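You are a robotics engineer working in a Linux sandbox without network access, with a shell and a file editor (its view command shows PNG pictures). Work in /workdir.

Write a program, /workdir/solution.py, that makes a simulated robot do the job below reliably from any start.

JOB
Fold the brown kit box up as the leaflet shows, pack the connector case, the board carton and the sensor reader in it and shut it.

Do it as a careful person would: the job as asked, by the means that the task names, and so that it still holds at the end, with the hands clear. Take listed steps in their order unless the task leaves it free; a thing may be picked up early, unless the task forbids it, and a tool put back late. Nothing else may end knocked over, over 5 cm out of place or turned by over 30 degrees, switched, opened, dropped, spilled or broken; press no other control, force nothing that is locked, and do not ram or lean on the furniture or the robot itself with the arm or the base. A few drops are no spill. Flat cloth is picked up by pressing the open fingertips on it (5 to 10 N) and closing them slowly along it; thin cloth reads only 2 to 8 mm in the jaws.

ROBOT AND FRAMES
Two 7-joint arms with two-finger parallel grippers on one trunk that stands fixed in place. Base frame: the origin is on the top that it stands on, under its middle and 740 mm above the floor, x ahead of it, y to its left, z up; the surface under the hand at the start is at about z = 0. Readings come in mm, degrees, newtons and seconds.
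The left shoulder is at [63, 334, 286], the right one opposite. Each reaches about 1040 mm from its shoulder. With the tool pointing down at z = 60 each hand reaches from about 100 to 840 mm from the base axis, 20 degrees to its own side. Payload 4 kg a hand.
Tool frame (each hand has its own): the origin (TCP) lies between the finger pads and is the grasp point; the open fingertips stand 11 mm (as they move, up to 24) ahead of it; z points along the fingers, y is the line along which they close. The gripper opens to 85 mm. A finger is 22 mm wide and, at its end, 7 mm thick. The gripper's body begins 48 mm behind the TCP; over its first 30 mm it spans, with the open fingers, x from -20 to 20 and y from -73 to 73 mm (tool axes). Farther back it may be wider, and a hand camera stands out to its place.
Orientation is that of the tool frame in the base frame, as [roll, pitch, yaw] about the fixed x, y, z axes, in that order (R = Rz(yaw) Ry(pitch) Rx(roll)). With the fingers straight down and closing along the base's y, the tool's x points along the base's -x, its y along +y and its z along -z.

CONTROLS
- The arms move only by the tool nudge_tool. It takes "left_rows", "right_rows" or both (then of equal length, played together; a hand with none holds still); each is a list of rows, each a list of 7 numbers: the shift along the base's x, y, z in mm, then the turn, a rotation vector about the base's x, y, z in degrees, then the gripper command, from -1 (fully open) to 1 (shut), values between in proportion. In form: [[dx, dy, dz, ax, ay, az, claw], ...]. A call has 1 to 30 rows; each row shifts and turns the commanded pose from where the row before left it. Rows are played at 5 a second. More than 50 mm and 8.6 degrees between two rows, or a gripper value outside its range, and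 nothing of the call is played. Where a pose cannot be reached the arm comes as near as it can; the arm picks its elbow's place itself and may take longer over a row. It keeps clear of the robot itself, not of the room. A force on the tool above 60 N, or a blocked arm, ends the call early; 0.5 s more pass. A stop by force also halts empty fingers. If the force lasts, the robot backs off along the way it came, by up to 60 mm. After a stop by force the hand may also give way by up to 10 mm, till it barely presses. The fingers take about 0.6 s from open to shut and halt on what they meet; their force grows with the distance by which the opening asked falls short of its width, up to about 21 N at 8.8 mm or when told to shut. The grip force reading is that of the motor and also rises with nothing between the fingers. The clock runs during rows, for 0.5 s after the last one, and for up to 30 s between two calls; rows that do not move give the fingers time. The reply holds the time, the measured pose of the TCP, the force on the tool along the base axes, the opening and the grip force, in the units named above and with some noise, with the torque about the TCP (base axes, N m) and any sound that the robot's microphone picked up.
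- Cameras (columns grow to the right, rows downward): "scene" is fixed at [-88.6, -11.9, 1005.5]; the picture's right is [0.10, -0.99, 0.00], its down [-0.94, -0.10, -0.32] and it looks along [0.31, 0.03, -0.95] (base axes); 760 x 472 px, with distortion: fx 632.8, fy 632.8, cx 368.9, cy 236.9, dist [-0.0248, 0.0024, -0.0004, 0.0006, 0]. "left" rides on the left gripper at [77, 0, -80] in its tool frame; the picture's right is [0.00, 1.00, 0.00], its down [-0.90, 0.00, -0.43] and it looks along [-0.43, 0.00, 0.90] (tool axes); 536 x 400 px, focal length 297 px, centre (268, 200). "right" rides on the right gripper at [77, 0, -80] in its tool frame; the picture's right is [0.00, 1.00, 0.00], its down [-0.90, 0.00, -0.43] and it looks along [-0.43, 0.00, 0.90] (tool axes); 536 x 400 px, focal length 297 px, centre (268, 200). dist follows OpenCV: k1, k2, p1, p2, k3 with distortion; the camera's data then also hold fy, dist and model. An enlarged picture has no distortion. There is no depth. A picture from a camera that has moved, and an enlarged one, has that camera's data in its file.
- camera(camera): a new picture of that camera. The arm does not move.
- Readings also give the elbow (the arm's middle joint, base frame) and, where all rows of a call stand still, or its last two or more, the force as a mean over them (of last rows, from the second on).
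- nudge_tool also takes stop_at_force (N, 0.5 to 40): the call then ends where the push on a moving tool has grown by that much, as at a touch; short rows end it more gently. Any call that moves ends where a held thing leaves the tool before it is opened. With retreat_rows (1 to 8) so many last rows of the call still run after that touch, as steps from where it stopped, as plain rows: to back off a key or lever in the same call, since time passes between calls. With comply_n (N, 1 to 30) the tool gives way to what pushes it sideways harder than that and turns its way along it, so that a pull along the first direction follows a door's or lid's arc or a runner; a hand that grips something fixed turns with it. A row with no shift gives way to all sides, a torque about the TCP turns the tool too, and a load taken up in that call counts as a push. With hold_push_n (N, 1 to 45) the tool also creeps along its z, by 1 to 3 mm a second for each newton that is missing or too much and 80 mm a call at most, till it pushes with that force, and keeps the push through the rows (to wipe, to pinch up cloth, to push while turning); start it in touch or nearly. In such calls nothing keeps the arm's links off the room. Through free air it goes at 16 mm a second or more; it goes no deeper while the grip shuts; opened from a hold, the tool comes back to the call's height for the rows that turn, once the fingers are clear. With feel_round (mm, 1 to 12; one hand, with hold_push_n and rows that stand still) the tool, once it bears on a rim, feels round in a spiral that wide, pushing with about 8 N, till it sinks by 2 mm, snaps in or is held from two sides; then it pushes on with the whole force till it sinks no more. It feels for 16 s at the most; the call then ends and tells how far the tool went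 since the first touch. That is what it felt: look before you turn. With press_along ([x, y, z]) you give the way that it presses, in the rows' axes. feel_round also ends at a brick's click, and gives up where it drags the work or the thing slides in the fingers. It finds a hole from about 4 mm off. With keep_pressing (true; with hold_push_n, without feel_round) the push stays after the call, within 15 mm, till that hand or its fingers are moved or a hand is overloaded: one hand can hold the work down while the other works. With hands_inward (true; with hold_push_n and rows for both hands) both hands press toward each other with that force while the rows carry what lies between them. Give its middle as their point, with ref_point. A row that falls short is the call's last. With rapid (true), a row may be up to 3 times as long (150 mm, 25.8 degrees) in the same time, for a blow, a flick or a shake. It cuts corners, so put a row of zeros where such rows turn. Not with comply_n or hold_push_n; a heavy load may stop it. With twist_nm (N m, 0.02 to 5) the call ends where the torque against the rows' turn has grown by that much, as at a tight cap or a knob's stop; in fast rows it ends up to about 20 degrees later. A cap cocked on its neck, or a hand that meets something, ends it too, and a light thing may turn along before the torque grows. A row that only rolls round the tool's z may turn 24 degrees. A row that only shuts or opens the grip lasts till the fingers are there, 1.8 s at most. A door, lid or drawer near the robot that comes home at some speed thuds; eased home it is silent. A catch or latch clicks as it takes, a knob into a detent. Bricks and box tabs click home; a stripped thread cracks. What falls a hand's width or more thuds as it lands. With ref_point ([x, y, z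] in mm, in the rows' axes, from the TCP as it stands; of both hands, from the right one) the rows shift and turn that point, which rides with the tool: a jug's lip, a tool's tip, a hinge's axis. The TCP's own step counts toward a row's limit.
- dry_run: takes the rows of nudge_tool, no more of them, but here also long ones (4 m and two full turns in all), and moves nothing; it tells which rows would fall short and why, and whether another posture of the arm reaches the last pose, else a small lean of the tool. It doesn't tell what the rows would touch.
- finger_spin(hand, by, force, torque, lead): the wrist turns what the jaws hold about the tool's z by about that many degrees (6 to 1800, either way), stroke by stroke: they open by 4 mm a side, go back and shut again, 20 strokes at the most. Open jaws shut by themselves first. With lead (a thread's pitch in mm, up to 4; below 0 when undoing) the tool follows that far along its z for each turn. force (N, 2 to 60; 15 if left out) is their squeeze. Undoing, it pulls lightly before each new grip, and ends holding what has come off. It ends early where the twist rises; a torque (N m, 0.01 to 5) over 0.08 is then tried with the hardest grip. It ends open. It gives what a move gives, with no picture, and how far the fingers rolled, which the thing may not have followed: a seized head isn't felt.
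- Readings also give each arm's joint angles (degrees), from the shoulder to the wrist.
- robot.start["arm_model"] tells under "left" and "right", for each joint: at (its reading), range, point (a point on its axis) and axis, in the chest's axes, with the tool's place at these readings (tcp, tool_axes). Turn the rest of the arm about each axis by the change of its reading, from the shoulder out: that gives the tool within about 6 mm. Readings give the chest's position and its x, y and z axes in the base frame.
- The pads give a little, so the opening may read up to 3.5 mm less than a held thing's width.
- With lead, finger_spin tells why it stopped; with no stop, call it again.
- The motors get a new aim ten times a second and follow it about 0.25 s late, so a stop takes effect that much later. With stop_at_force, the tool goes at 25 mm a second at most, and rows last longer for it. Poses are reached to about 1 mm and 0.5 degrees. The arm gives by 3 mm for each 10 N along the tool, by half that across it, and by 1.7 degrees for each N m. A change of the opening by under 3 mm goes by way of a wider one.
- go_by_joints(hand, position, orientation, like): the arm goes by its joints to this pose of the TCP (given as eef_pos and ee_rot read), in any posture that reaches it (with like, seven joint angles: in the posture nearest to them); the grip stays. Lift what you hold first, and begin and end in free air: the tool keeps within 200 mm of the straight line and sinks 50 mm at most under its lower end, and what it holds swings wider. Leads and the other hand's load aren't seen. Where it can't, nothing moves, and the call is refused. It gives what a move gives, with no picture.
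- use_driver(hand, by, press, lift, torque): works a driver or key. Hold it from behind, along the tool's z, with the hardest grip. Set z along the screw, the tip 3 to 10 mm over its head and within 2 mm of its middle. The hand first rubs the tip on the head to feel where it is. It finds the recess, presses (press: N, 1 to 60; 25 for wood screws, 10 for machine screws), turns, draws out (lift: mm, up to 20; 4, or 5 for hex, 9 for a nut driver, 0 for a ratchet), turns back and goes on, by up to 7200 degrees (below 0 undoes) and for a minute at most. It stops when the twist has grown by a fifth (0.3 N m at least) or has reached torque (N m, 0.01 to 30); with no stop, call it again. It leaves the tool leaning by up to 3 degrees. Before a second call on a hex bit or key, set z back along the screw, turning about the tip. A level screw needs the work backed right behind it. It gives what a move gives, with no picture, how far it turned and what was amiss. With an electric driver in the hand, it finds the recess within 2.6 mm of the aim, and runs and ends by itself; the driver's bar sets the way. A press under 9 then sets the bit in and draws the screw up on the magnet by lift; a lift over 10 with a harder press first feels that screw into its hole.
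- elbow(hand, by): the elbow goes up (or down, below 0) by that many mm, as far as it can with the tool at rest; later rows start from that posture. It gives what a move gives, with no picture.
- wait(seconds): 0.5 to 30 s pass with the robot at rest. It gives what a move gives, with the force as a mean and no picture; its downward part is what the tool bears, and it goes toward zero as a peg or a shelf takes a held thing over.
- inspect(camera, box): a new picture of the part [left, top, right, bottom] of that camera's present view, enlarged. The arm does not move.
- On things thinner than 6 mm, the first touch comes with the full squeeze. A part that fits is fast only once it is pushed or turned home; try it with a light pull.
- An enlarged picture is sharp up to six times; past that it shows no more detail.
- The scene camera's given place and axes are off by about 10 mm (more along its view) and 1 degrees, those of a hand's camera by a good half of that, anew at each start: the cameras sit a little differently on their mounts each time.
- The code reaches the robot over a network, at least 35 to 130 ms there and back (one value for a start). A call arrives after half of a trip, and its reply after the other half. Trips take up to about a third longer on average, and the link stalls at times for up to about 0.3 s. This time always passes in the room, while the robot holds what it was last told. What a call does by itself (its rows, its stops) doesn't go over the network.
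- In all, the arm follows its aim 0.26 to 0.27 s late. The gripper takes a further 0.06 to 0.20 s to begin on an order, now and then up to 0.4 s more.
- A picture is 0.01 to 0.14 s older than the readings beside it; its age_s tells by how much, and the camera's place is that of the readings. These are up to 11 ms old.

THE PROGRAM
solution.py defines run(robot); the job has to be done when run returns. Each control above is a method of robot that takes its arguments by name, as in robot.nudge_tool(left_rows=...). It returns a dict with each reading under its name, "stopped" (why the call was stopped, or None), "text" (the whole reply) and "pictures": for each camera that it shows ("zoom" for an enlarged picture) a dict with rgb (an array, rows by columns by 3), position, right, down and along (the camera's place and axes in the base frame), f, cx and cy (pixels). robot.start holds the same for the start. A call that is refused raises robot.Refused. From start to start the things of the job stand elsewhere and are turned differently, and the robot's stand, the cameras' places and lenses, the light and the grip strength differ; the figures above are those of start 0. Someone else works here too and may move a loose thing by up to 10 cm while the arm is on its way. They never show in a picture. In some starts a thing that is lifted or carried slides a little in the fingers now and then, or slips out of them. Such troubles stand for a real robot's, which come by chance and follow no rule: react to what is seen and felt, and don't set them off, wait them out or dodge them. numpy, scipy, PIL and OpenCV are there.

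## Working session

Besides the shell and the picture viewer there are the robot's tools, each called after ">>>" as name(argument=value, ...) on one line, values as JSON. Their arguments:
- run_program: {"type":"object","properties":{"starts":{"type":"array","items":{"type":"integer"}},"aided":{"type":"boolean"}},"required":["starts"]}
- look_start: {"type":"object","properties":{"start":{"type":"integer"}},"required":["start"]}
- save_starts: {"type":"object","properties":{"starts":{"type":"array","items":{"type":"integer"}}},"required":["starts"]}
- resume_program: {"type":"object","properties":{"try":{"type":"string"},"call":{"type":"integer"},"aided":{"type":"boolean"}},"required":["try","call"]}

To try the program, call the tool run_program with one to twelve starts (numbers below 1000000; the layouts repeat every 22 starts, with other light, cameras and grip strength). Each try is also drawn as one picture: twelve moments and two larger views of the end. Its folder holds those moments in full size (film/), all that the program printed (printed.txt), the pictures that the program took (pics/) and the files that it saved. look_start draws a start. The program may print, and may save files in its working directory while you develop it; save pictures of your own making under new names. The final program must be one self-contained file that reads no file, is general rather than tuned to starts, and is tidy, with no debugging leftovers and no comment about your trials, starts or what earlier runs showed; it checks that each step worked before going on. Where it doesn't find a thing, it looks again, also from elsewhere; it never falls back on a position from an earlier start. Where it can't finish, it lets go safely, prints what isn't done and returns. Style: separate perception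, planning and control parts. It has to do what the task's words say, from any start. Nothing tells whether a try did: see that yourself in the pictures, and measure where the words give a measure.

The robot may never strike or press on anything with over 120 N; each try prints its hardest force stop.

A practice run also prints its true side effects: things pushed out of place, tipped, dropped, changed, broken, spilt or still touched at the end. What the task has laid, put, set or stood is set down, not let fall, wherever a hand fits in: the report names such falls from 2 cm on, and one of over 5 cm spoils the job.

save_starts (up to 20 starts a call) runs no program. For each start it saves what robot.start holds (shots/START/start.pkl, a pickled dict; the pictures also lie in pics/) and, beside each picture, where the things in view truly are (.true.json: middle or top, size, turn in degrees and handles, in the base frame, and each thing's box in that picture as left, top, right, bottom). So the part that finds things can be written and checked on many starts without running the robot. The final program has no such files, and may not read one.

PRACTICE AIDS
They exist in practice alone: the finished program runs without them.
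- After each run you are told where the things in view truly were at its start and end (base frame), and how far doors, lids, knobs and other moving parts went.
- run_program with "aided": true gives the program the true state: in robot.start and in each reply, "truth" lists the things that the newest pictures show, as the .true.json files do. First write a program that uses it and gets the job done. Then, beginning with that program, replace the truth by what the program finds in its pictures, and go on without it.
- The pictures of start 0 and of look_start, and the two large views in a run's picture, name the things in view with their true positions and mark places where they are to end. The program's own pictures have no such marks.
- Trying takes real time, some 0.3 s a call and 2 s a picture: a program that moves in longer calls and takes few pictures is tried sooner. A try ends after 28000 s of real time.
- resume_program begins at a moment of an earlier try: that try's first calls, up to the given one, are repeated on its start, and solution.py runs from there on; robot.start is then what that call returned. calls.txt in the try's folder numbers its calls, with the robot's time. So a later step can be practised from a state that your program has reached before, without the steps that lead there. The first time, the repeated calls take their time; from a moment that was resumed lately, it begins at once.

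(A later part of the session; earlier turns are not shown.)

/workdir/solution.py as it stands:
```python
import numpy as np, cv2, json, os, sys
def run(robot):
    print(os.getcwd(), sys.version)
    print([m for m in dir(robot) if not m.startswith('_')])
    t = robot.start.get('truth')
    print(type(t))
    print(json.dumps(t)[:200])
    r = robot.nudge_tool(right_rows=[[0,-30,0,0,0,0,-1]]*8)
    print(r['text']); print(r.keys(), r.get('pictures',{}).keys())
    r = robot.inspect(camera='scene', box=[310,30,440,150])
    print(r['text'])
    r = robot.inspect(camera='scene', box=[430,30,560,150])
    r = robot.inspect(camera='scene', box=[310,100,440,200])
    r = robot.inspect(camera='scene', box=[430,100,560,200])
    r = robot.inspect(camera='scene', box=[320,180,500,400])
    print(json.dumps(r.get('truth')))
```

View /workdir/runs/003_start8/film.png

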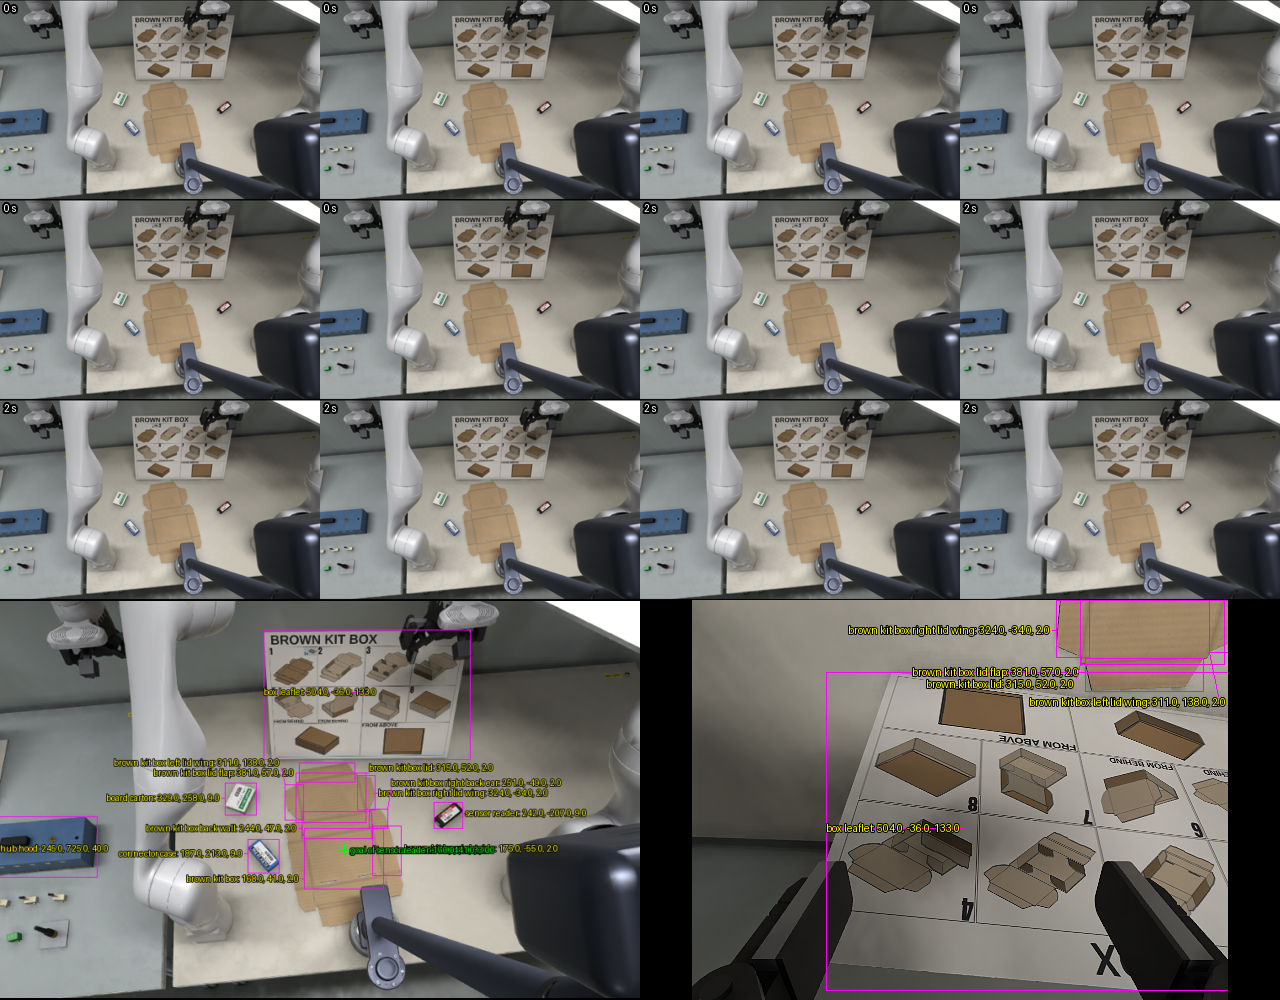

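```bash
cd /workdir; python3 -c "
import cv2,numpy as np
ims=[cv2.imread(f'runs/003_start8/pics/00{i}_zoom.png') for i in range(2,7)]
print([i.shape for i in ims])
a=np.hstack([cv2.resize(i,(760,700)) for i in ims[:2]])
b=np.hstack([cv2.resize(i,(760,585)) for i in ims[2:4]])
cv2.imwrite('v/a.png',np.vstack([a,b]))
"
```

```text
[(473, 760, 3), (473, 760, 3), (473, 760, 3), (473, 760, 3), (473, 760, 3)]
```

View /workdir/v/a.png

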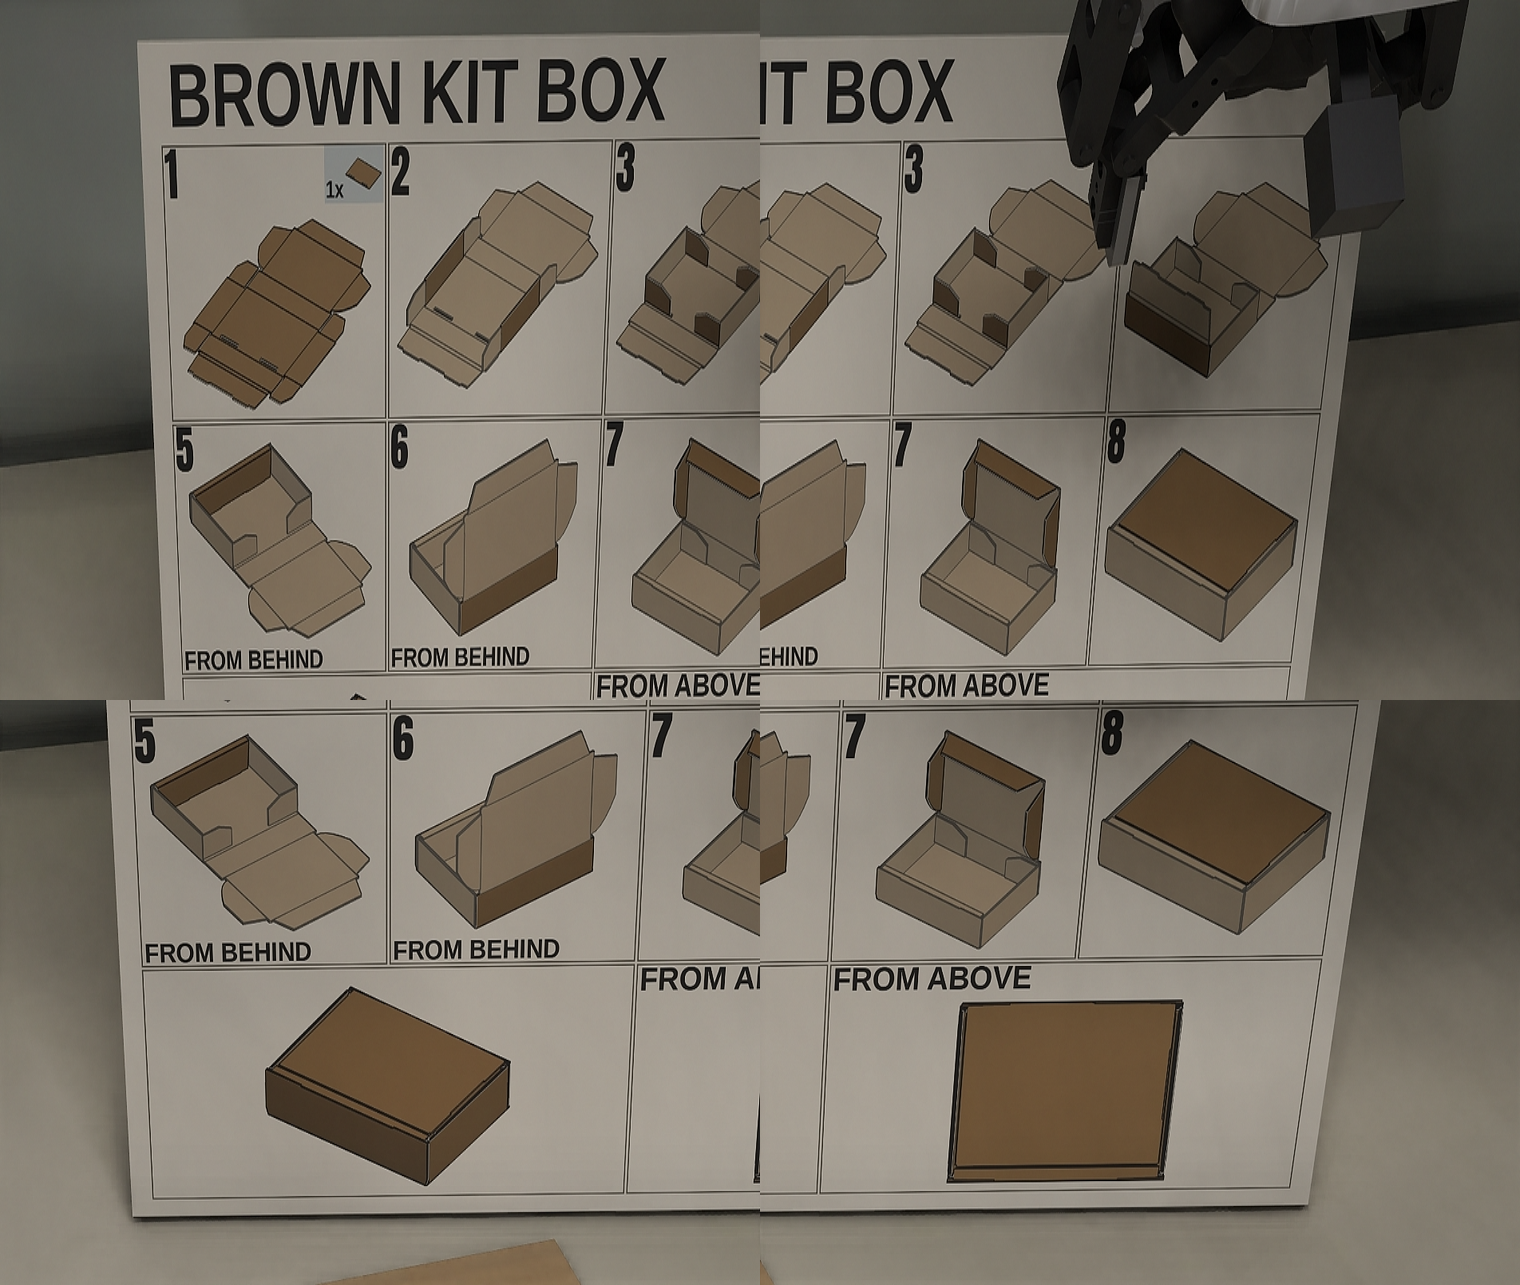

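View /workdir/runs/003_start8/pics/006_zoom.png

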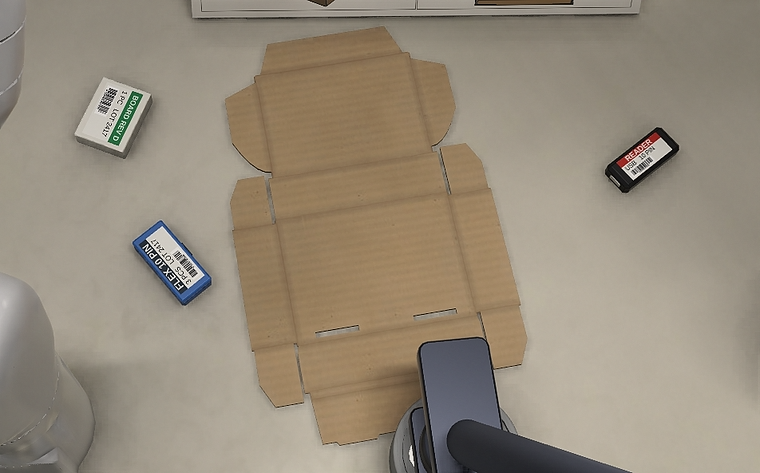

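```bash
cd /workdir; python3 -c "
import cv2,numpy as np
ims=[cv2.resize(cv2.imread(f'shots/{i}/pics/000_scene.png'),(507,315),interpolation=cv2.INTER_AREA) for i in range(12,22)]
ims+= [np.zeros_like(ims[0])]*2
cv2.imwrite('v/a.png',np.vstack([np.hstack(ims[k:k+3]) for k in range(0,12,3)]))
import pickle
for i in range(22):
    s=pickle.load(open(f'shots/{i}/start.pkl','rb'))
    p=s['pictures']['scene']; print(i,p['position'],p['along'],p['f'],p['rgb'].shape, s['pictures']['left']['f'],s['pictures']['right']['f'],s['pictures']['left']['rgb'].shape, s['right_elbow'], s['left_elbow'])
"; python3 -c "import mujoco"; python3 -c "import numba"; python3 -c "import matplotlib"; python3 -c "import cv2,scipy,numpy;print(cv2.__version__,scipy.__version__,numpy.__version__)"; which gcc g++ cc
```

```text
0 [ -88.6  -11.9 1005.5] [ 0.3146  0.0327 -0.9487] 632.8 (472, 760, 3) 297.0 297.0 (400, 536, 3) [161.7, -260.1, 687.8] [238.7, 203.7, 649.8]
1 [ -72.8  128.4 1079.6] [ 0.1914  0.0142 -0.9814] 569.3 (472, 760, 3) 297.0 297.0 (400, 536, 3) [188.0, -194.1, 663.2] [210.2, 412.0, 668.9]
2 [ 18.6 240.1 924.4] [ 0.1988 -0.3154 -0.9279] 515.6 (472, 760, 3) 297.0 297.0 (400, 536, 3) [206.6, -327.8, 678.7] [269.6, 394.8, 646.5]
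3 [ 31.3 -86.5 964.1] [ 0.2309  0.1945 -0.9533] 433.9 (472, 760, 3) 297.0 297.0 (400, 536, 3) [110.4, -328.8, 704.6] [219.6, 416.5, 669.0]
4 [ -78.4   48.9 1054.5] [ 0.3066  0.1554 -0.9391] 457.0 (472, 760, 3) 297.0 297.0 (400, 536, 3) [190.2, -180.8, 657.5] [202.3, 408.9, 676.3]
5 [-87.4 -10.3 966.4] [ 0.3415 -0.012  -0.9398] 632.8 (472, 760, 3) 297.0 297.0 (400, 536, 3) [68.7, -333.8, 707.6] [246.6, 273.3, 659.6]
6 [ -88.5    4.8 1113.1] [ 0.2307  0.0114 -0.9729] 444.3 (472, 760, 3) 297.0 297.0 (400, 536, 3) [223.0, -264.9, 668.1] [191.4, 304.3, 686.0]
7 [ -73.8  109.8 1017.2] [ 0.241  -0.0923 -0.9661] 592.3 (472, 760, 3) 297.0 297.0 (400, 536, 3) [168.9, -227.5, 679.0] [249.6, 276.8, 656.9]
8 [-144.2  146.1 1004.8] [ 0.3991 -0.0425 -0.9159] 574.1 (472, 760, 3) 297.0 297.0 (400, 536, 3) [210.8, -286.0, 675.1] [277.9, 245.6, 638.8]
9 [-119.3  300.6 1048.5] [ 0.2677 -0.1625 -0.9497] 525.7 (472, 760, 3) 297.0 297.0 (400, 536, 3) [181.7, -209.9, 672.2] [283.4, 263.1, 637.3]
10 [ -12.4   16.6 1004.8] [ 0.2115  0.0392 -0.9766] 543.3 (472, 760, 3) 297.0 297.0 (400, 536, 3) [228.9, -246.6, 661.3] [244.4, 197.2, 640.6]
11 [-335.6 -483.8  483.7] [ 0.585   0.6866 -0.4317] 632.8 (472, 760, 3) 297.0 297.0 (400, 536, 3) [181.0, -199.0, 669.0] [292.6, 350.8, 638.4]
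12 [ -65.5  -79.6 1036.9] [ 0.3288  0.1654 -0.9298] 420.0 (472, 760, 3) 297.0 297.0 (400, 536, 3) [173.5, -227.4, 681.0] [277.0, 363.8, 646.0]
13 [-133.4  -53.3 1306.9] [ 0.2764  0.0276 -0.9607] 632.8 (472, 760, 3) 297.0 297.0 (400, 536, 3) [113.4, -333.3, 703.2] [174.6, 356.0, 690.5]
14 [-5.500e+00 -6.000e-01  9.929e+02] [ 0.2411  0.0893 -0.9664] 450.6 (472, 760, 3) 297.0 297.0 (400, 536, 3) [236.9, -236.7, 654.1] [163.0, 524.4, 649.7]
15 [-55.8 180.  900.7] [ 0.2823 -0.239  -0.9291] 544.4 (472, 760, 3) 297.0 297.0 (400, 536, 3) [93.3, -337.6, 703.2] [185.0, 339.6, 686.9]
16 [-147.3   59.4 1010.5] [ 0.3554  0.12   -0.927 ] 486.0 (472, 760, 3) 297.0 297.0 (400, 536, 3) [170.9, -197.5, 670.6] [221.9, 366.5, 673.5]
17 [   3.8 -188.1  992.7] [ 0.1591  0.2715 -0.9492] 380.5 (472, 760, 3) 297.0 297.0 (400, 536, 3) [247.9, -254.8, 653.0] [196.7, 538.1, 626.5]
18 [ -49.8   33.3 1003.1] [ 0.2622  0.0707 -0.9624] 558.1 (472, 760, 3) 297.0 297.0 (400, 536, 3) [177.4, -222.0, 676.8] [182.4, 263.6, 681.7]
19 [ -24.1   72.9 1051.8] [ 0.1886 -0.0757 -0.9791] 442.9 (472, 760, 3) 297.0 297.0 (400, 536, 3) [226.3, -321.2, 673.4] [305.6, 471.8, 597.3]
20 [-14.4  20.6 985.5] [ 0.2461  0.0153 -0.9691] 478.9 (472, 760, 3) 297.0 297.0 (400, 536, 3) [244.5, -266.5, 660.7] [195.0, 487.0, 654.7]
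21 [ -32.9 -164.3  993.6] [ 0.2665  0.2647 -0.9268] 384.4 (472, 760, 3) 297.0 297.0 (400, 536, 3) [237.8, -242.2, 657.1] [231.6, 277.0, 664.7]
4.12.0 1.16.1 2.3.5Traceback (most recent call last):
  File "<string>", line 1, in <module>
    import numba
ModuleNotFoundError: No module named 'numba'
Traceback (most recent call last):
  File "<string>", line 1, in <module>
    import matplotlib
ModuleNotFoundError: No module named 'matplotlib'
which: no gcc in (/usr/local/sbin:/usr/local/bin:/usr/sbin:/usr/bin:/sbin:/bin)
which: no g++ in (/usr/local/sbin:/usr/local/bin:/usr/sbin:/usr/bin:/sbin:/bin)
which: no cc in (/usr/local/sbin:/usr/local/bin:/usr/sbin:/usr/bin:/sbin:/bin)
```

View /workdir/v/a.png

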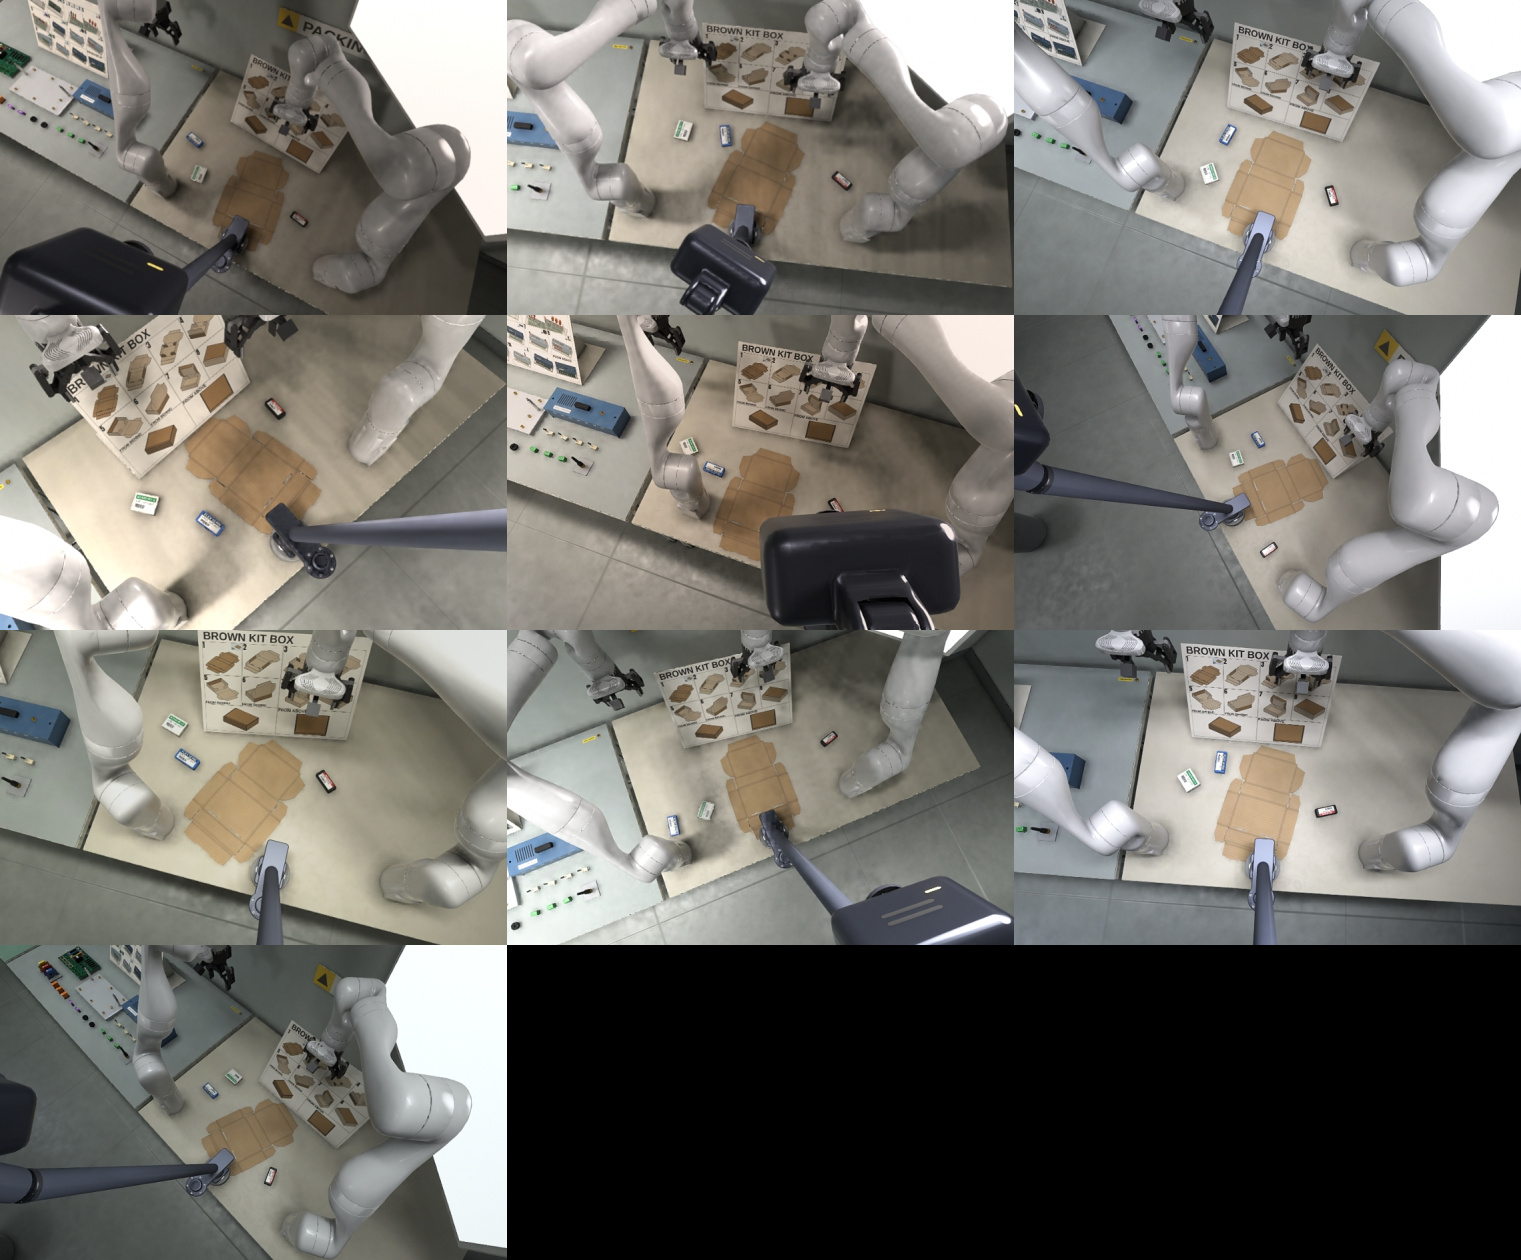

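```bash
cd /workdir; cat > geo0.py <<'EOF'
import json,numpy as np,collections
acc=collections.defaultdict(list)
for i in range(22):
  for cam in ['scene','left','right']:
    t=json.load(open(f'shots/{i}/pics/000_{cam}.true.json'))['things']
    ts=json.load(open(f'shots/{i}/pics/000_scene.true.json'))['things']
    d={x['name']:x for x in ts}
    if 'brown kit box' not in d: continue
    b=d['brown kit box']; c=np.array(b['centre'][:2])
    # refine yaw
    k=[n for n in d if n.endswith('lid flap') or n.endswith('box lid')]
    v=np.array(d[sorted(k)[-1]]['centre'][:2])-c; v/=np.linalg.norm(v); u=np.array([v[1],-v[0]])
    for x in t:
        if x['name'].startswith('brown'):
            for key in ['centre','pivot','top']:
                if key in x:
                    p=np.array(x[key][:2])-c; acc[x['name'],key].append([p@u,p@v])
            if 'handles' in x:
                p=np.array(x['handles'][0][:2])-c; acc[x['name'],'h'].append([p@u,p@v])
            if 'shut_open' in x: acc[x['name'],'so'].append(x['shut_open'])
for k in sorted(acc): a=np.array(acc[k]); print(k,len(a),a.mean(0).round(1),a.std(0).round(1))
EOF
python3 geo0.py; python3 -c "import mujoco; print(mujoco.__version__)"
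```

```text
('brown kit box', 'centre') 66 [0. 0.] [0. 0.]
('brown kit box back wall', 'centre') 66 [-0.1 76.2] [0.3 0.4]
('brown kit box back wall', 'pivot') 66 [ 0.1 56.6] [0.4 0.4]
('brown kit box back wall', 'so') 66 [90.  0.] [0. 0.]
('brown kit box front wall', 'centre') 18 [ -0.1 -76.4] [0.3 0.4]
('brown kit box front wall', 'pivot') 18 [  0.  -56.8] [0.6 0.3]
('brown kit box front wall', 'so') 18 [90.  0.] [0. 0.]
('brown kit box inner wall', 'centre') 3 [  -0.  -122.1] [0. 0.]
('brown kit box inner wall', 'h') 3 [   0.4 -133.1] [0. 0.]
('brown kit box inner wall', 'pivot') 3 [   0.2 -103.1] [0. 0.]
('brown kit box inner wall', 'so') 3 [90.  0.] [0. 0.]
('brown kit box inside', 'top') 63 [0.1 1.7] [0.3 0.5]
('brown kit box left back ear', 'centre') 63 [-95.8  75.5] [0.4 0.4]
('brown kit box left back ear', 'h') 63 [-87.8  91.8] [0.4 0.4]
('brown kit box left back ear', 'pivot') 63 [-96.7  53.2] [0.4 0.4]
('brown kit box left back ear', 'so') 63 [90.  0.] [0. 0.]
('brown kit box left front ear', 'centre') 9 [-95.3 -77.7] [0.4 0.4]
('brown kit box left front ear', 'h') 9 [-87.5 -95.2] [0.2 0.3]
('brown kit box left front ear', 'pivot') 9 [-96.6 -53. ] [0.4 0.2]
('brown kit box left front ear', 'so') 9 [90.  0.] [0. 0.]
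('brown kit box left lid wing', 'centre') 63 [-86.  149.6] [0.4 0.4]
('brown kit box left lid wing', 'h') 63 [-94.9 158.3] [0.4 0.4]
('brown kit box left lid wing', 'pivot') 63 [-72.  147.4] [0.4 0.4]
('brown kit box left lid wing', 'so') 63 [90.  0.] [0. 0.]
('brown kit box left side', 'centre') 51 [-96.1   0. ] [0.3 0.5]
('brown kit box left side', 'pivot') 51 [-76.4   0.1] [0.5 0.3]
('brown kit box left side', 'so') 51 [90.  0.] [0. 0.]
('brown kit box lid', 'centre') 66 [1.000e-01 1.472e+02] [0.4 0.3]
('brown kit box lid', 'pivot') 66 [-0.1 95.6] [0.4 0.5]
('brown kit box lid', 'so') 66 [90.  0.] [0. 0.]
('brown kit box lid flap', 'centre') 63 [ -0.  213.8] [0.  0.4]
('brown kit box lid flap', 'h') 63 [-1.000e-01  2.217e+02] [0.4 0.4]
('brown kit box lid flap', 'pivot') 63 [ -0.  198.7] [0.3 0.4]
('brown kit box lid flap', 'so') 63 [90.  0.] [0. 0.]
('brown kit box right back ear', 'centre') 66 [95.8 75.6] [0.4 0.4]
('brown kit box right back ear', 'h') 66 [91.7 91.8] [0.4 0.4]
('brown kit box right back ear', 'pivot') 66 [96.8 53.4] [0.4 0.4]
('brown kit box right back ear', 'so') 66 [90.  0.] [0. 0.]
('brown kit box right front ear', 'centre') 15 [ 96.  -77.3] [0.4 0.4]
('brown kit box right front ear', 'h') 15 [ 92.2 -95.7] [0.5 0.5]
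('brown kit box right front ear', 'pivot') 15 [ 97.1 -53.2] [0.5 0.2]
('brown kit box right front ear', 'so') 15 [90.  0.] [0. 0.]
('brown kit box right lid wing', 'centre') 66 [ 86.  149.9] [0.4 0.4]
('brown kit box right lid wing', 'h') 66 [ 95.  158.3] [0.3 0.3]
('brown kit box right lid wing', 'pivot') 66 [ 72.  147.4] [0.3 0.4]
('brown kit box right lid wing', 'so') 66 [90.  0.] [0. 0.]
('brown kit box right side', 'centre') 63 [96.3  0.1] [0.4 0.5]
('brown kit box right side', 'pivot') 63 [76.6  0.1] [0.4 0.5]
('brown kit box right side', 'so') 63 [90.  0.] [0. 0.]
('brown kit box wall top', 'centre') 3 [  0.  -99.1] [0. 0.]
('brown kit box wall top', 'pivot') 3 [ -0.1 -96.1] [0. 0.]
('brown kit box wall top', 'so') 3 [90.  0.] [0. 0.]
3.10.0
```

```bash
mkdir -p /workdir/dev; cd /workdir/dev; cat > lib0.py <<'EOF'
import numpy as np, cv2, json, os, sys, time, pickle
from scipy.spatial.transform import Rotation as Rot
np.set_printoptions(precision=1, suppress=True, linewidth=200)
def unit(v):
    v=np.asarray(v,float); return v/np.linalg.norm(v)
def rot(axis,deg):
    return Rot.from_rotvec(unit(axis)*np.radians(deg)).as_matrix()
def frame(z,y):
    z=unit(z); y=np.asarray(y,float); y=unit(y-z*(y@z)); return np.column_stack([np.cross(y,z),y,z])
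def frame_x(z,x):
    z=unit(z); x=np.asarray(x,float); x=unit(x-z*(x@z)); return np.column_stack([x,np.cross(z,x),z])
DOWN=frame([0,0,-1],[0,1,0])
class Rig:
    def __init__(s,robot):
        s.r=robot; s.last=robot.start; s.cmd={}; s.grip={}; s.n=0
        for h in ('left','right'):
            s.sync(h); s.grip[h]=float(np.clip(1-2*robot.start[h+'_width']/85,-1,1))
            if s.grip[h]>0.93: s.grip[h]=1.0
        s.truth={}; s.note(robot.start)
    def note(s,r):
        for t in r.get('truth',[]) or []: s.truth[t['name'].replace('brown kit box ','')]=t
    def pose(s,h):
        return np.array(s.last[h+'_eef_pos'],float), Rot.from_euler('xyz',s.last[h+'_ee_rot'],degrees=True).as_matrix()
    def force(s,h): return np.array(s.last[h+'_ft_force'],float)
    def sync(s,h): s.cmd[h]=s.pose(h)
    def call(s,name,**k):
        r=getattr(s.r,name)(**k); s.n+=1
        if 'left_eef_pos' in r: s.last=r
        s.note(r)
        known=('time','left_','right_','chest','stops so far','right joints','left joints','hardest')
        extra=[l for l in r['text'].split('\n') if not l.startswith(known)]
        if extra and name not in('inspect','camera'): print('  #%d'%s.n,name,extra)
        return r
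    def rows(s,h,way,step,turn):
        p,R=s.cmd[h]; g=s.grip[h]; segs=[]
        for w in way:
            q=p if w[0] is None else np.asarray(w[0],float); Q=R if w[1] is None else w[1]; g2=g if len(w)<3 or w[2] is None else w[2]
            rv=Rot.from_matrix(Q@R.T).as_rotvec(degrees=True)
            n=max(1,int(np.ceil(max(np.linalg.norm(q-p)/step,np.linalg.norm(rv)/turn)-1e-6)))
            segs.append((q-p,rv,g,g2,n)); p,R,g=q,Q,g2
        return segs
    def go(s,left=None,right=None,step=40,turn=8,hold=0,**k):
        ways={h:(w if isinstance(w,list) else [w]) for h,w in(('left',left),('right',right)) if w is not None}
        segs={h:s.rows(h,w,step,turn) for h,w in ways.items()}
        m=max(len(v) for v in segs.values())
        rows={h:[] for h in segs}
        for i in range(m):
            n=max(v[i][4] for v in segs.values() if i<len(v))
            for h,v in segs.items():
                if i<len(v):
                    d,rv,g,g2,_=v[i]
                    rows[h]+=[[*map(float,d/n),*map(float,rv/n),float(g+(g2-g)*(j+1)/n)] for j in range(n)]
                else: rows[h]+=[[0.]*6+[rows[h][-1][6]]]*n
        for h in rows: rows[h]+=[[0.]*6+[rows[h][-1][6]]]*hold
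        N=len(next(iter(rows.values())))
        for a in range(0,N,30):
            r=s.call('nudge_tool',**{h+'_rows':v[a:a+30] for h,v in rows.items()},**k)
            for h,v in rows.items():
                p,R=s.cmd[h]
                for row in v[a:a+30]:
                    p=p+row[:3]; R=Rot.from_rotvec(row[3:6],degrees=True).as_matrix()@R
                s.cmd[h]=(p,R); s.grip[h]=v[a:a+30][-1][6]
            if r['stopped'] or 'commanded pose is now' in r['text']:
                for h in rows: s.sync(h)
                return r
        return r
    def joints(s,h,p,R,like=None):
        k={} if like is None else {'like':[float(a) for a in like]}
        r=s.call('go_by_joints',hand=h,position=[float(a) for a in p],orientation=[float(a) for a in Rot.from_matrix(R).as_euler('xyz',degrees=True)],**k)
        s.cmd[h]=(np.asarray(p,float),R); return r
    def pic(s,cam,box=None):
        r=s.call('camera',camera=cam) if box is None else s.call('inspect',camera=cam,box=[int(b) for b in box])
        return next(iter(r['pictures'].values()))
    def show(s,h,tag=''):
        p,R=s.pose(h)
        print(tag,'#%d t=%.1f'%(s.n,s.last['time']),h,p,'err',p-s.cmd[h][0],'rot',round(float(np.degrees(Rot.from_matrix(R@s.cmd[h][1].T).magnitude())),1),'F',s.force(h),'w',s.last[h+'_width'],'q',s.last[h+'_joint angles'],'el',s.last[h+'_elbow'])
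    def box(s):
        b=s.truth['brown kit box']; a=np.radians(b['yaw'])
        u=np.array([np.cos(a),np.sin(a),0]); return np.array([*b['centre'][:2],0.]), np.column_stack([u,np.cross([0,0,1],u),[0,0,1]])
    def angles(s):
        return ' '.join('%s=%g'%(''.join(w[0] for w in n.split()),t['now']) for n,t in sorted(s.truth.items()) if 'now' in t)
EOF
cat > ../mk.sh <<'EOF'
#!/bin/bash
cd /workdir/dev; cat "$@" > ../solution.py; python3 -c "import ast;ast.parse(open('/workdir/solution.py').read())"
EOF
chmod +x ../mk.sh
cat > e1.py <<'EOF'
def run(robot):
    g=Rig(robot)
    t0=time.time()
    g.go(left=([430,400,330],None)); g.show('left')
    g.go(right=([300,-60,330],None)); g.show('right')
    R=rot([0,1,0],25.5)@DOWN
    g.go(right=([190,40,220],R)); g.show('right')
    p=g.pic('right'); print(p['position'],p['along'])
    g.pic('right',[160,100,380,260]); g.pic('right',[160,20,380,180])
    g.go(right=([300,40,220],R)); g.show('right')
    g.pic('right'); g.pic('right',[160,100,380,260])
    g.go(right=([150,-100,250],rot([0,0,1],-45)@rot([0,1,0],-60)@DOWN)); g.show('right')
    g.pic('right')
    g.go(left=([300,200,250],rot([0,0,1],-70)@rot([0,1,0],-75)@DOWN)); g.show('left')
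    g.pic('left')
    g.pic('scene')
    print(time.time()-t0)
EOF
../mk.sh lib0.py e1.py
```

```text
(no output)
```

>>> run_program(starts=[8], aided=true)

```text
start 8: the program ran to its end; ended at 12 s after 14 calls; force stops 0; side effects: none; picture: runs/004_start8/film.png
truly, at the start (base frame, mm): brown kit box middle [168.0, 41.0, 2.0], turned -86.0 degrees; connector case middle [187.0, 213.0, 9.0], turned -55.0 degrees; brown kit box inside top [170.0, 41.0, 3.0], turned -86.0 degrees; board carton middle [329.0, 258.0, 9.0], turned 63.0 degrees; sensor reader middle [242.0, -207.0, 9.0], turned -148.0 degrees; box leaflet middle [504.0, -36.0, 133.0], turned -95.0 degrees; brown kit box right lid wing middle [324.0, -34.0, 2.0], turned to 0.0 degrees (shut 90.0, open 0.0); brown kit box lid flap middle [381.0, 57.0, 2.0], turned to 0.0 degrees (shut 90.0, open 0.0); brown kit box lid middle [315.0, 52.0, 2.0], turned to -0.0 degrees (shut 90.0, open 0.0); brown kit box right back ear middle [251.0, -49.0, 2.0], turned to 0.0 degrees (shut 90.0, open 0.0); brown kit box back wall middle [244.0, 47.0, 2.0], turned to -0.0 degrees (shut 90.0, open 0.0); brown kit box left lid wing middle [311.0, 138.0, 2.0], turned to 0.0 degrees (shut 90.0, open 0.0); brown kit box right side middle [175.0, -55.0, 2.0], turned to 0.0 degrees (shut 90.0, open 0.0); hub hood middle [245.0, 725.0, 40.0], turned -90.0 degrees; brown kit box left back ear middle [236.0, 142.0, 2.0], turned to 0.0 degrees (shut 90.0, open 0.0)
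truly, at the end (base frame, mm): brown kit box middle [168.0, 41.0, 2.0], turned -86.0 degrees; connector case middle [187.0, 213.0, 9.0], turned -55.0 degrees; brown kit box inside top [170.0, 41.0, 3.0], turned -86.0 degrees; board carton middle [329.0, 258.0, 9.0], turned 63.0 degrees; sensor reader middle [242.0, -207.0, 9.0], turned -148.0 degrees; brown kit box right side middle [175.0, -55.0, 2.0], turned to 0.0 degrees (shut 90.0, open 0.0); brown kit box right back ear middle [251.0, -49.0, 2.0], turned to 0.0 degrees (shut 90.0, open 0.0); brown kit box left lid wing middle [311.0, 138.0, 2.0], turned to 0.0 degrees (shut 90.0, open 0.0); brown kit box back wall middle [244.0, 47.0, 2.0], turned to -0.0 degrees (shut 90.0, open 0.0); brown kit box left back ear middle [236.0, 142.0, 2.0], turned to 0.0 degrees (shut 90.0, open 0.0); brown kit box right lid wing middle [324.0, -34.0, 2.0], turned to 0.0 degrees (shut 90.0, open 0.0); brown kit box lid flap middle [381.0, 57.0, 2.0], turned to 0.0 degrees (shut 90.0, open 0.0); brown kit box lid middle [315.0, 52.0, 2.0], turned to -0.0 degrees (shut 90.0, open 0.0); brown kit box left side middle [161.0, 137.0, 2.0], turned to 0.0 degrees (shut 90.0, open 0.0); brown kit box left front ear middle [84.0, 131.0, 2.0], turned to -0.0 degrees (shut 90.0, open 0.0); box leaflet middle [504.0, -36.0, 133.0], turned -95.0 degrees
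truly, parts that move: brown kit box right lid wing turns from 90 (shut) to 0 (open) degrees: 0 at the start, 0 to 0 on the way, 0 at the end; brown kit box lid flap turns from 90 (shut) to 0 (open) degrees: 0 at the start, 0 to 0 on the way, 0 at the end; brown kit box lid turns from 90 (shut) to 0 (open) degrees: -0 at the start, -0 to -0 on the way, -0 at the end; brown kit box right back ear turns from 90 (shut) to 0 (open) degrees: 0 at the start, 0 to 0 on the way, 0 at the end; brown kit box back wall turns from 90 (shut) to 0 (open) degrees: -0 at the start, -0 to -0 on the way, -0 at the end; brown kit box left lid wing turns from 90 (shut) to 0 (open) degrees: 0 at the start, 0 to 0 on the way, 0 at the end; brown kit box right side turns from 90 (shut) to 0 (open) degrees: 0 at the start, 0 to 0 on the way, 0 at the end; brown kit box left back ear turns from 90 (shut) to 0 (open) degrees: 0 at the start, 0 to 0 on the way, 0 at the end
 #1 t=1.2 left [428.6 398.8 332.2] err [-1.4 -1.2  2.2] rot 0.3 F [-0.1 -0.1  0.2] w 85.3 q [47.4, 18.3, 78.3, 93.8, -18.1, 82.4, -147.3] el [159.2, 235.7, 682.9]
 #2 t=2.7 right [303.  -61.2 327.8] err [ 3.  -1.2 -2.2] rot 0.1 F [ 0.4  0.7 -0.1] w 85.2 q [25.7, 8.9, -25.9, 94.0, 4.0, 77.9, 127.9] el [119.3, -310.3, 702.1]
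 #3 t=4.5 right [190.7  38.9 218.4] err [ 0.7 -1.1 -1.6] rot 0.1 F [ 0.3  0.1 -0.1] w 85.2 q [33.6, 29.9, -31.1, 94.7, -7.9, 71.3, 120.6] el [238.4, -220.1, 652.2]
[155.6  38.7 322.8] [ 0.  0. -1.]
 #7 t=6.0 right [301.7  39.1 217.3] err [ 1.7 -0.9 -2.7] rot 0.1 F [0.  0.4 0.3] w 85.2 q [28.9, 38.0, -27.3, 79.5, -3.9, 81.3, 127.8] el [290.2, -213.6, 620.0]
 #10 t=9.0 right [151.7 -99.5 250.8] err [1.7 0.5 0.8] rot 0.2 F [-1.5 -0.3  0. ] w 85.2 q [100.5, 32.2, -3.7, 106.6, 28.4, 97.0, 18.8] el [23.1, -109.4, 642.2]
  #12 nudge_tool ['left hand out of reach, approached as far as the arm can: row 10 (row 10: joint 4 at its end (1 is at the shoulder); short by 8.0 mm and 3.0 degrees)']
 #12 t=11.8 left [335.7 251.8 268.8] err [35.7 51.8 18.8] rot 25.9 F [0.3 1.3 0.9] w 85.3 q [71.7, -53.7, 71.9, 144.7, 2.4, 24.5, -128.6] el [-35.2, 652.2, 541.9]
25.700464248657227
```

```bash
cd /workdir; cat > mont.py <<'EOF'
import sys,cv2,numpy as np,glob
# usage: mont.py cols width files...
cols=int(sys.argv[1]); W=int(sys.argv[2]); fs=[f for a in sys.argv[3:] for f in sorted(glob.glob(a))]
ims=[]
for f in fs:
    im=cv2.imread(f); im=cv2.resize(im,(W,int(im.shape[0]*W/im.shape[1])),interpolation=cv2.INTER_AREA if W<im.shape[1] else cv2.INTER_CUBIC)
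    cv2.putText(im,f.split('/')[-1][:-4],(3,14),0,0.5,(0,255,255),1); ims.append(im)
H=max(i.shape[0] for i in ims)
ims=[np.vstack([i,np.zeros((H-i.shape[0],W,3),np.uint8)]) for i in ims]
while len(ims)%cols: ims.append(np.zeros_like(ims[0]))
cv2.imwrite('/workdir/v/a.png',np.vstack([np.hstack(ims[k:k+cols]) for k in range(0,len(ims),cols)]))
EOF
python3 mont.py 3 536 'runs/004_start8/pics/00[4-9]*.png' 'runs/004_start8/pics/01*.png'
```

```text
(no output)
```

View /workdir/v/a.png

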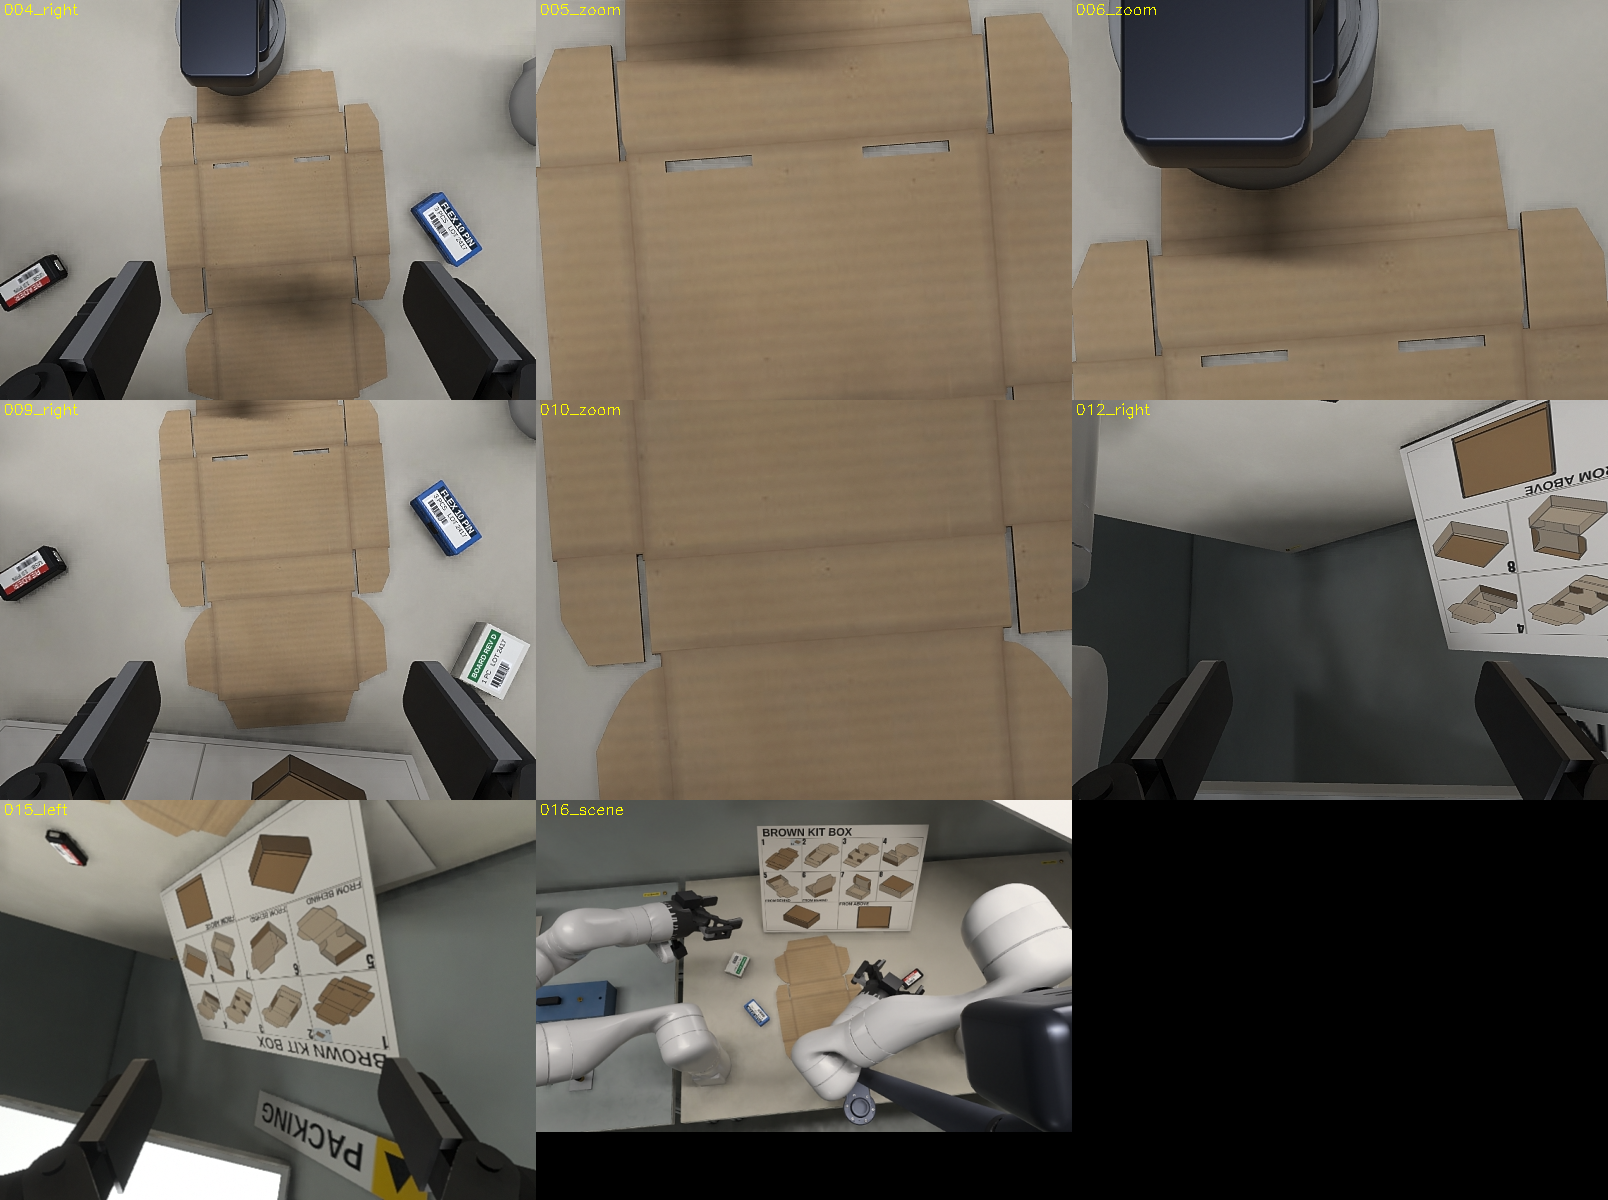

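```bash
cd /workdir; cat > vis.py <<'EOF'
import cv2,numpy as np,json
def load(path):
    p=json.load(open(path+'.json')); p={k:(np.array(v) if isinstance(v,list) else v) for k,v in p.items()}
    p['rgb']=cv2.imread(path+'.png')[:,:,::-1].copy(); return p
def proj(p,X):
    d=np.asarray(X,float)-p['position']; z=d@p['along']; x=d@p['right']/z; y=d@p['down']/z
    if 'dist' in p:
        k1,k2,p1,p2,k3=p['dist']; r=x*x+y*y; f=1+k1*r+k2*r*r+k3*r**3
        x,y=x*f+2*p1*x*y+p2*(r+2*x*x), y*f+p1*(r+2*y*y)+2*p2*x*y
    return np.stack([p['f']*x+p['cx'],p.get('fy',p['f'])*y+p['cy']],-1)
def ray(p,uv):
    K=np.array([[p['f'],0,p['cx']],[0,p.get('fy',p['f']),p['cy']],[0,0,1]])
    xy=cv2.undistortPoints(np.array([[uv]],float),K,p.get('dist',np.zeros(5)))[0,0]
    d=p['along']+xy[0]*p['right']+xy[1]*p['down']; return d/np.linalg.norm(d)
def hit(p,uv,z=0):
    d=ray(p,uv); return p['position']+d*(z-p['position'][2])/d[2]
EOF
python3 -c "
from vis import *
c=np.array([168.2,41.2,3]); a=np.radians(-86); u=np.array([np.cos(a),np.sin(a),0]); v=np.cross([0,0,1],u)
S=3.5
out=[]
for f,v0,v1 in [('004_right',-150,110),('009_right',0,260)]:
    p=load('runs/004_start8/pics/'+f)
    U,V=np.meshgrid(np.arange(-125,125,1/S),np.arange(v1,v0,-1/S))
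    X=c+U[...,None]*u+V[...,None]*v
    m=proj(p,X).astype(np.float32)
    im=cv2.remap(p['rgb'][:,:,::-1].copy(),m[...,0]-.5,m[...,1]-.5,cv2.INTER_CUBIC)
    for x in range(-120,121,20):
        cv2.putText(im,str(x),(int((x+125)*S)-10,12),0,.35,(255,0,0),1)
        for y in range(v0//20*20,v1,20):
            cv2.circle(im,(int((x+125)*S),int((v1-y)*S)),1,(255,0,0),-1)
            if x==-120: cv2.putText(im,str(y),(0,int((v1-y)*S)-3),0,.35,(255,0,0),1)
    out.append(im)
cv2.imwrite('v/a.png',np.hstack(out))
print(load('runs/004_start8/pics/015_left')['position'])
"
```

```text
[267.8 336.5 249.2]
```

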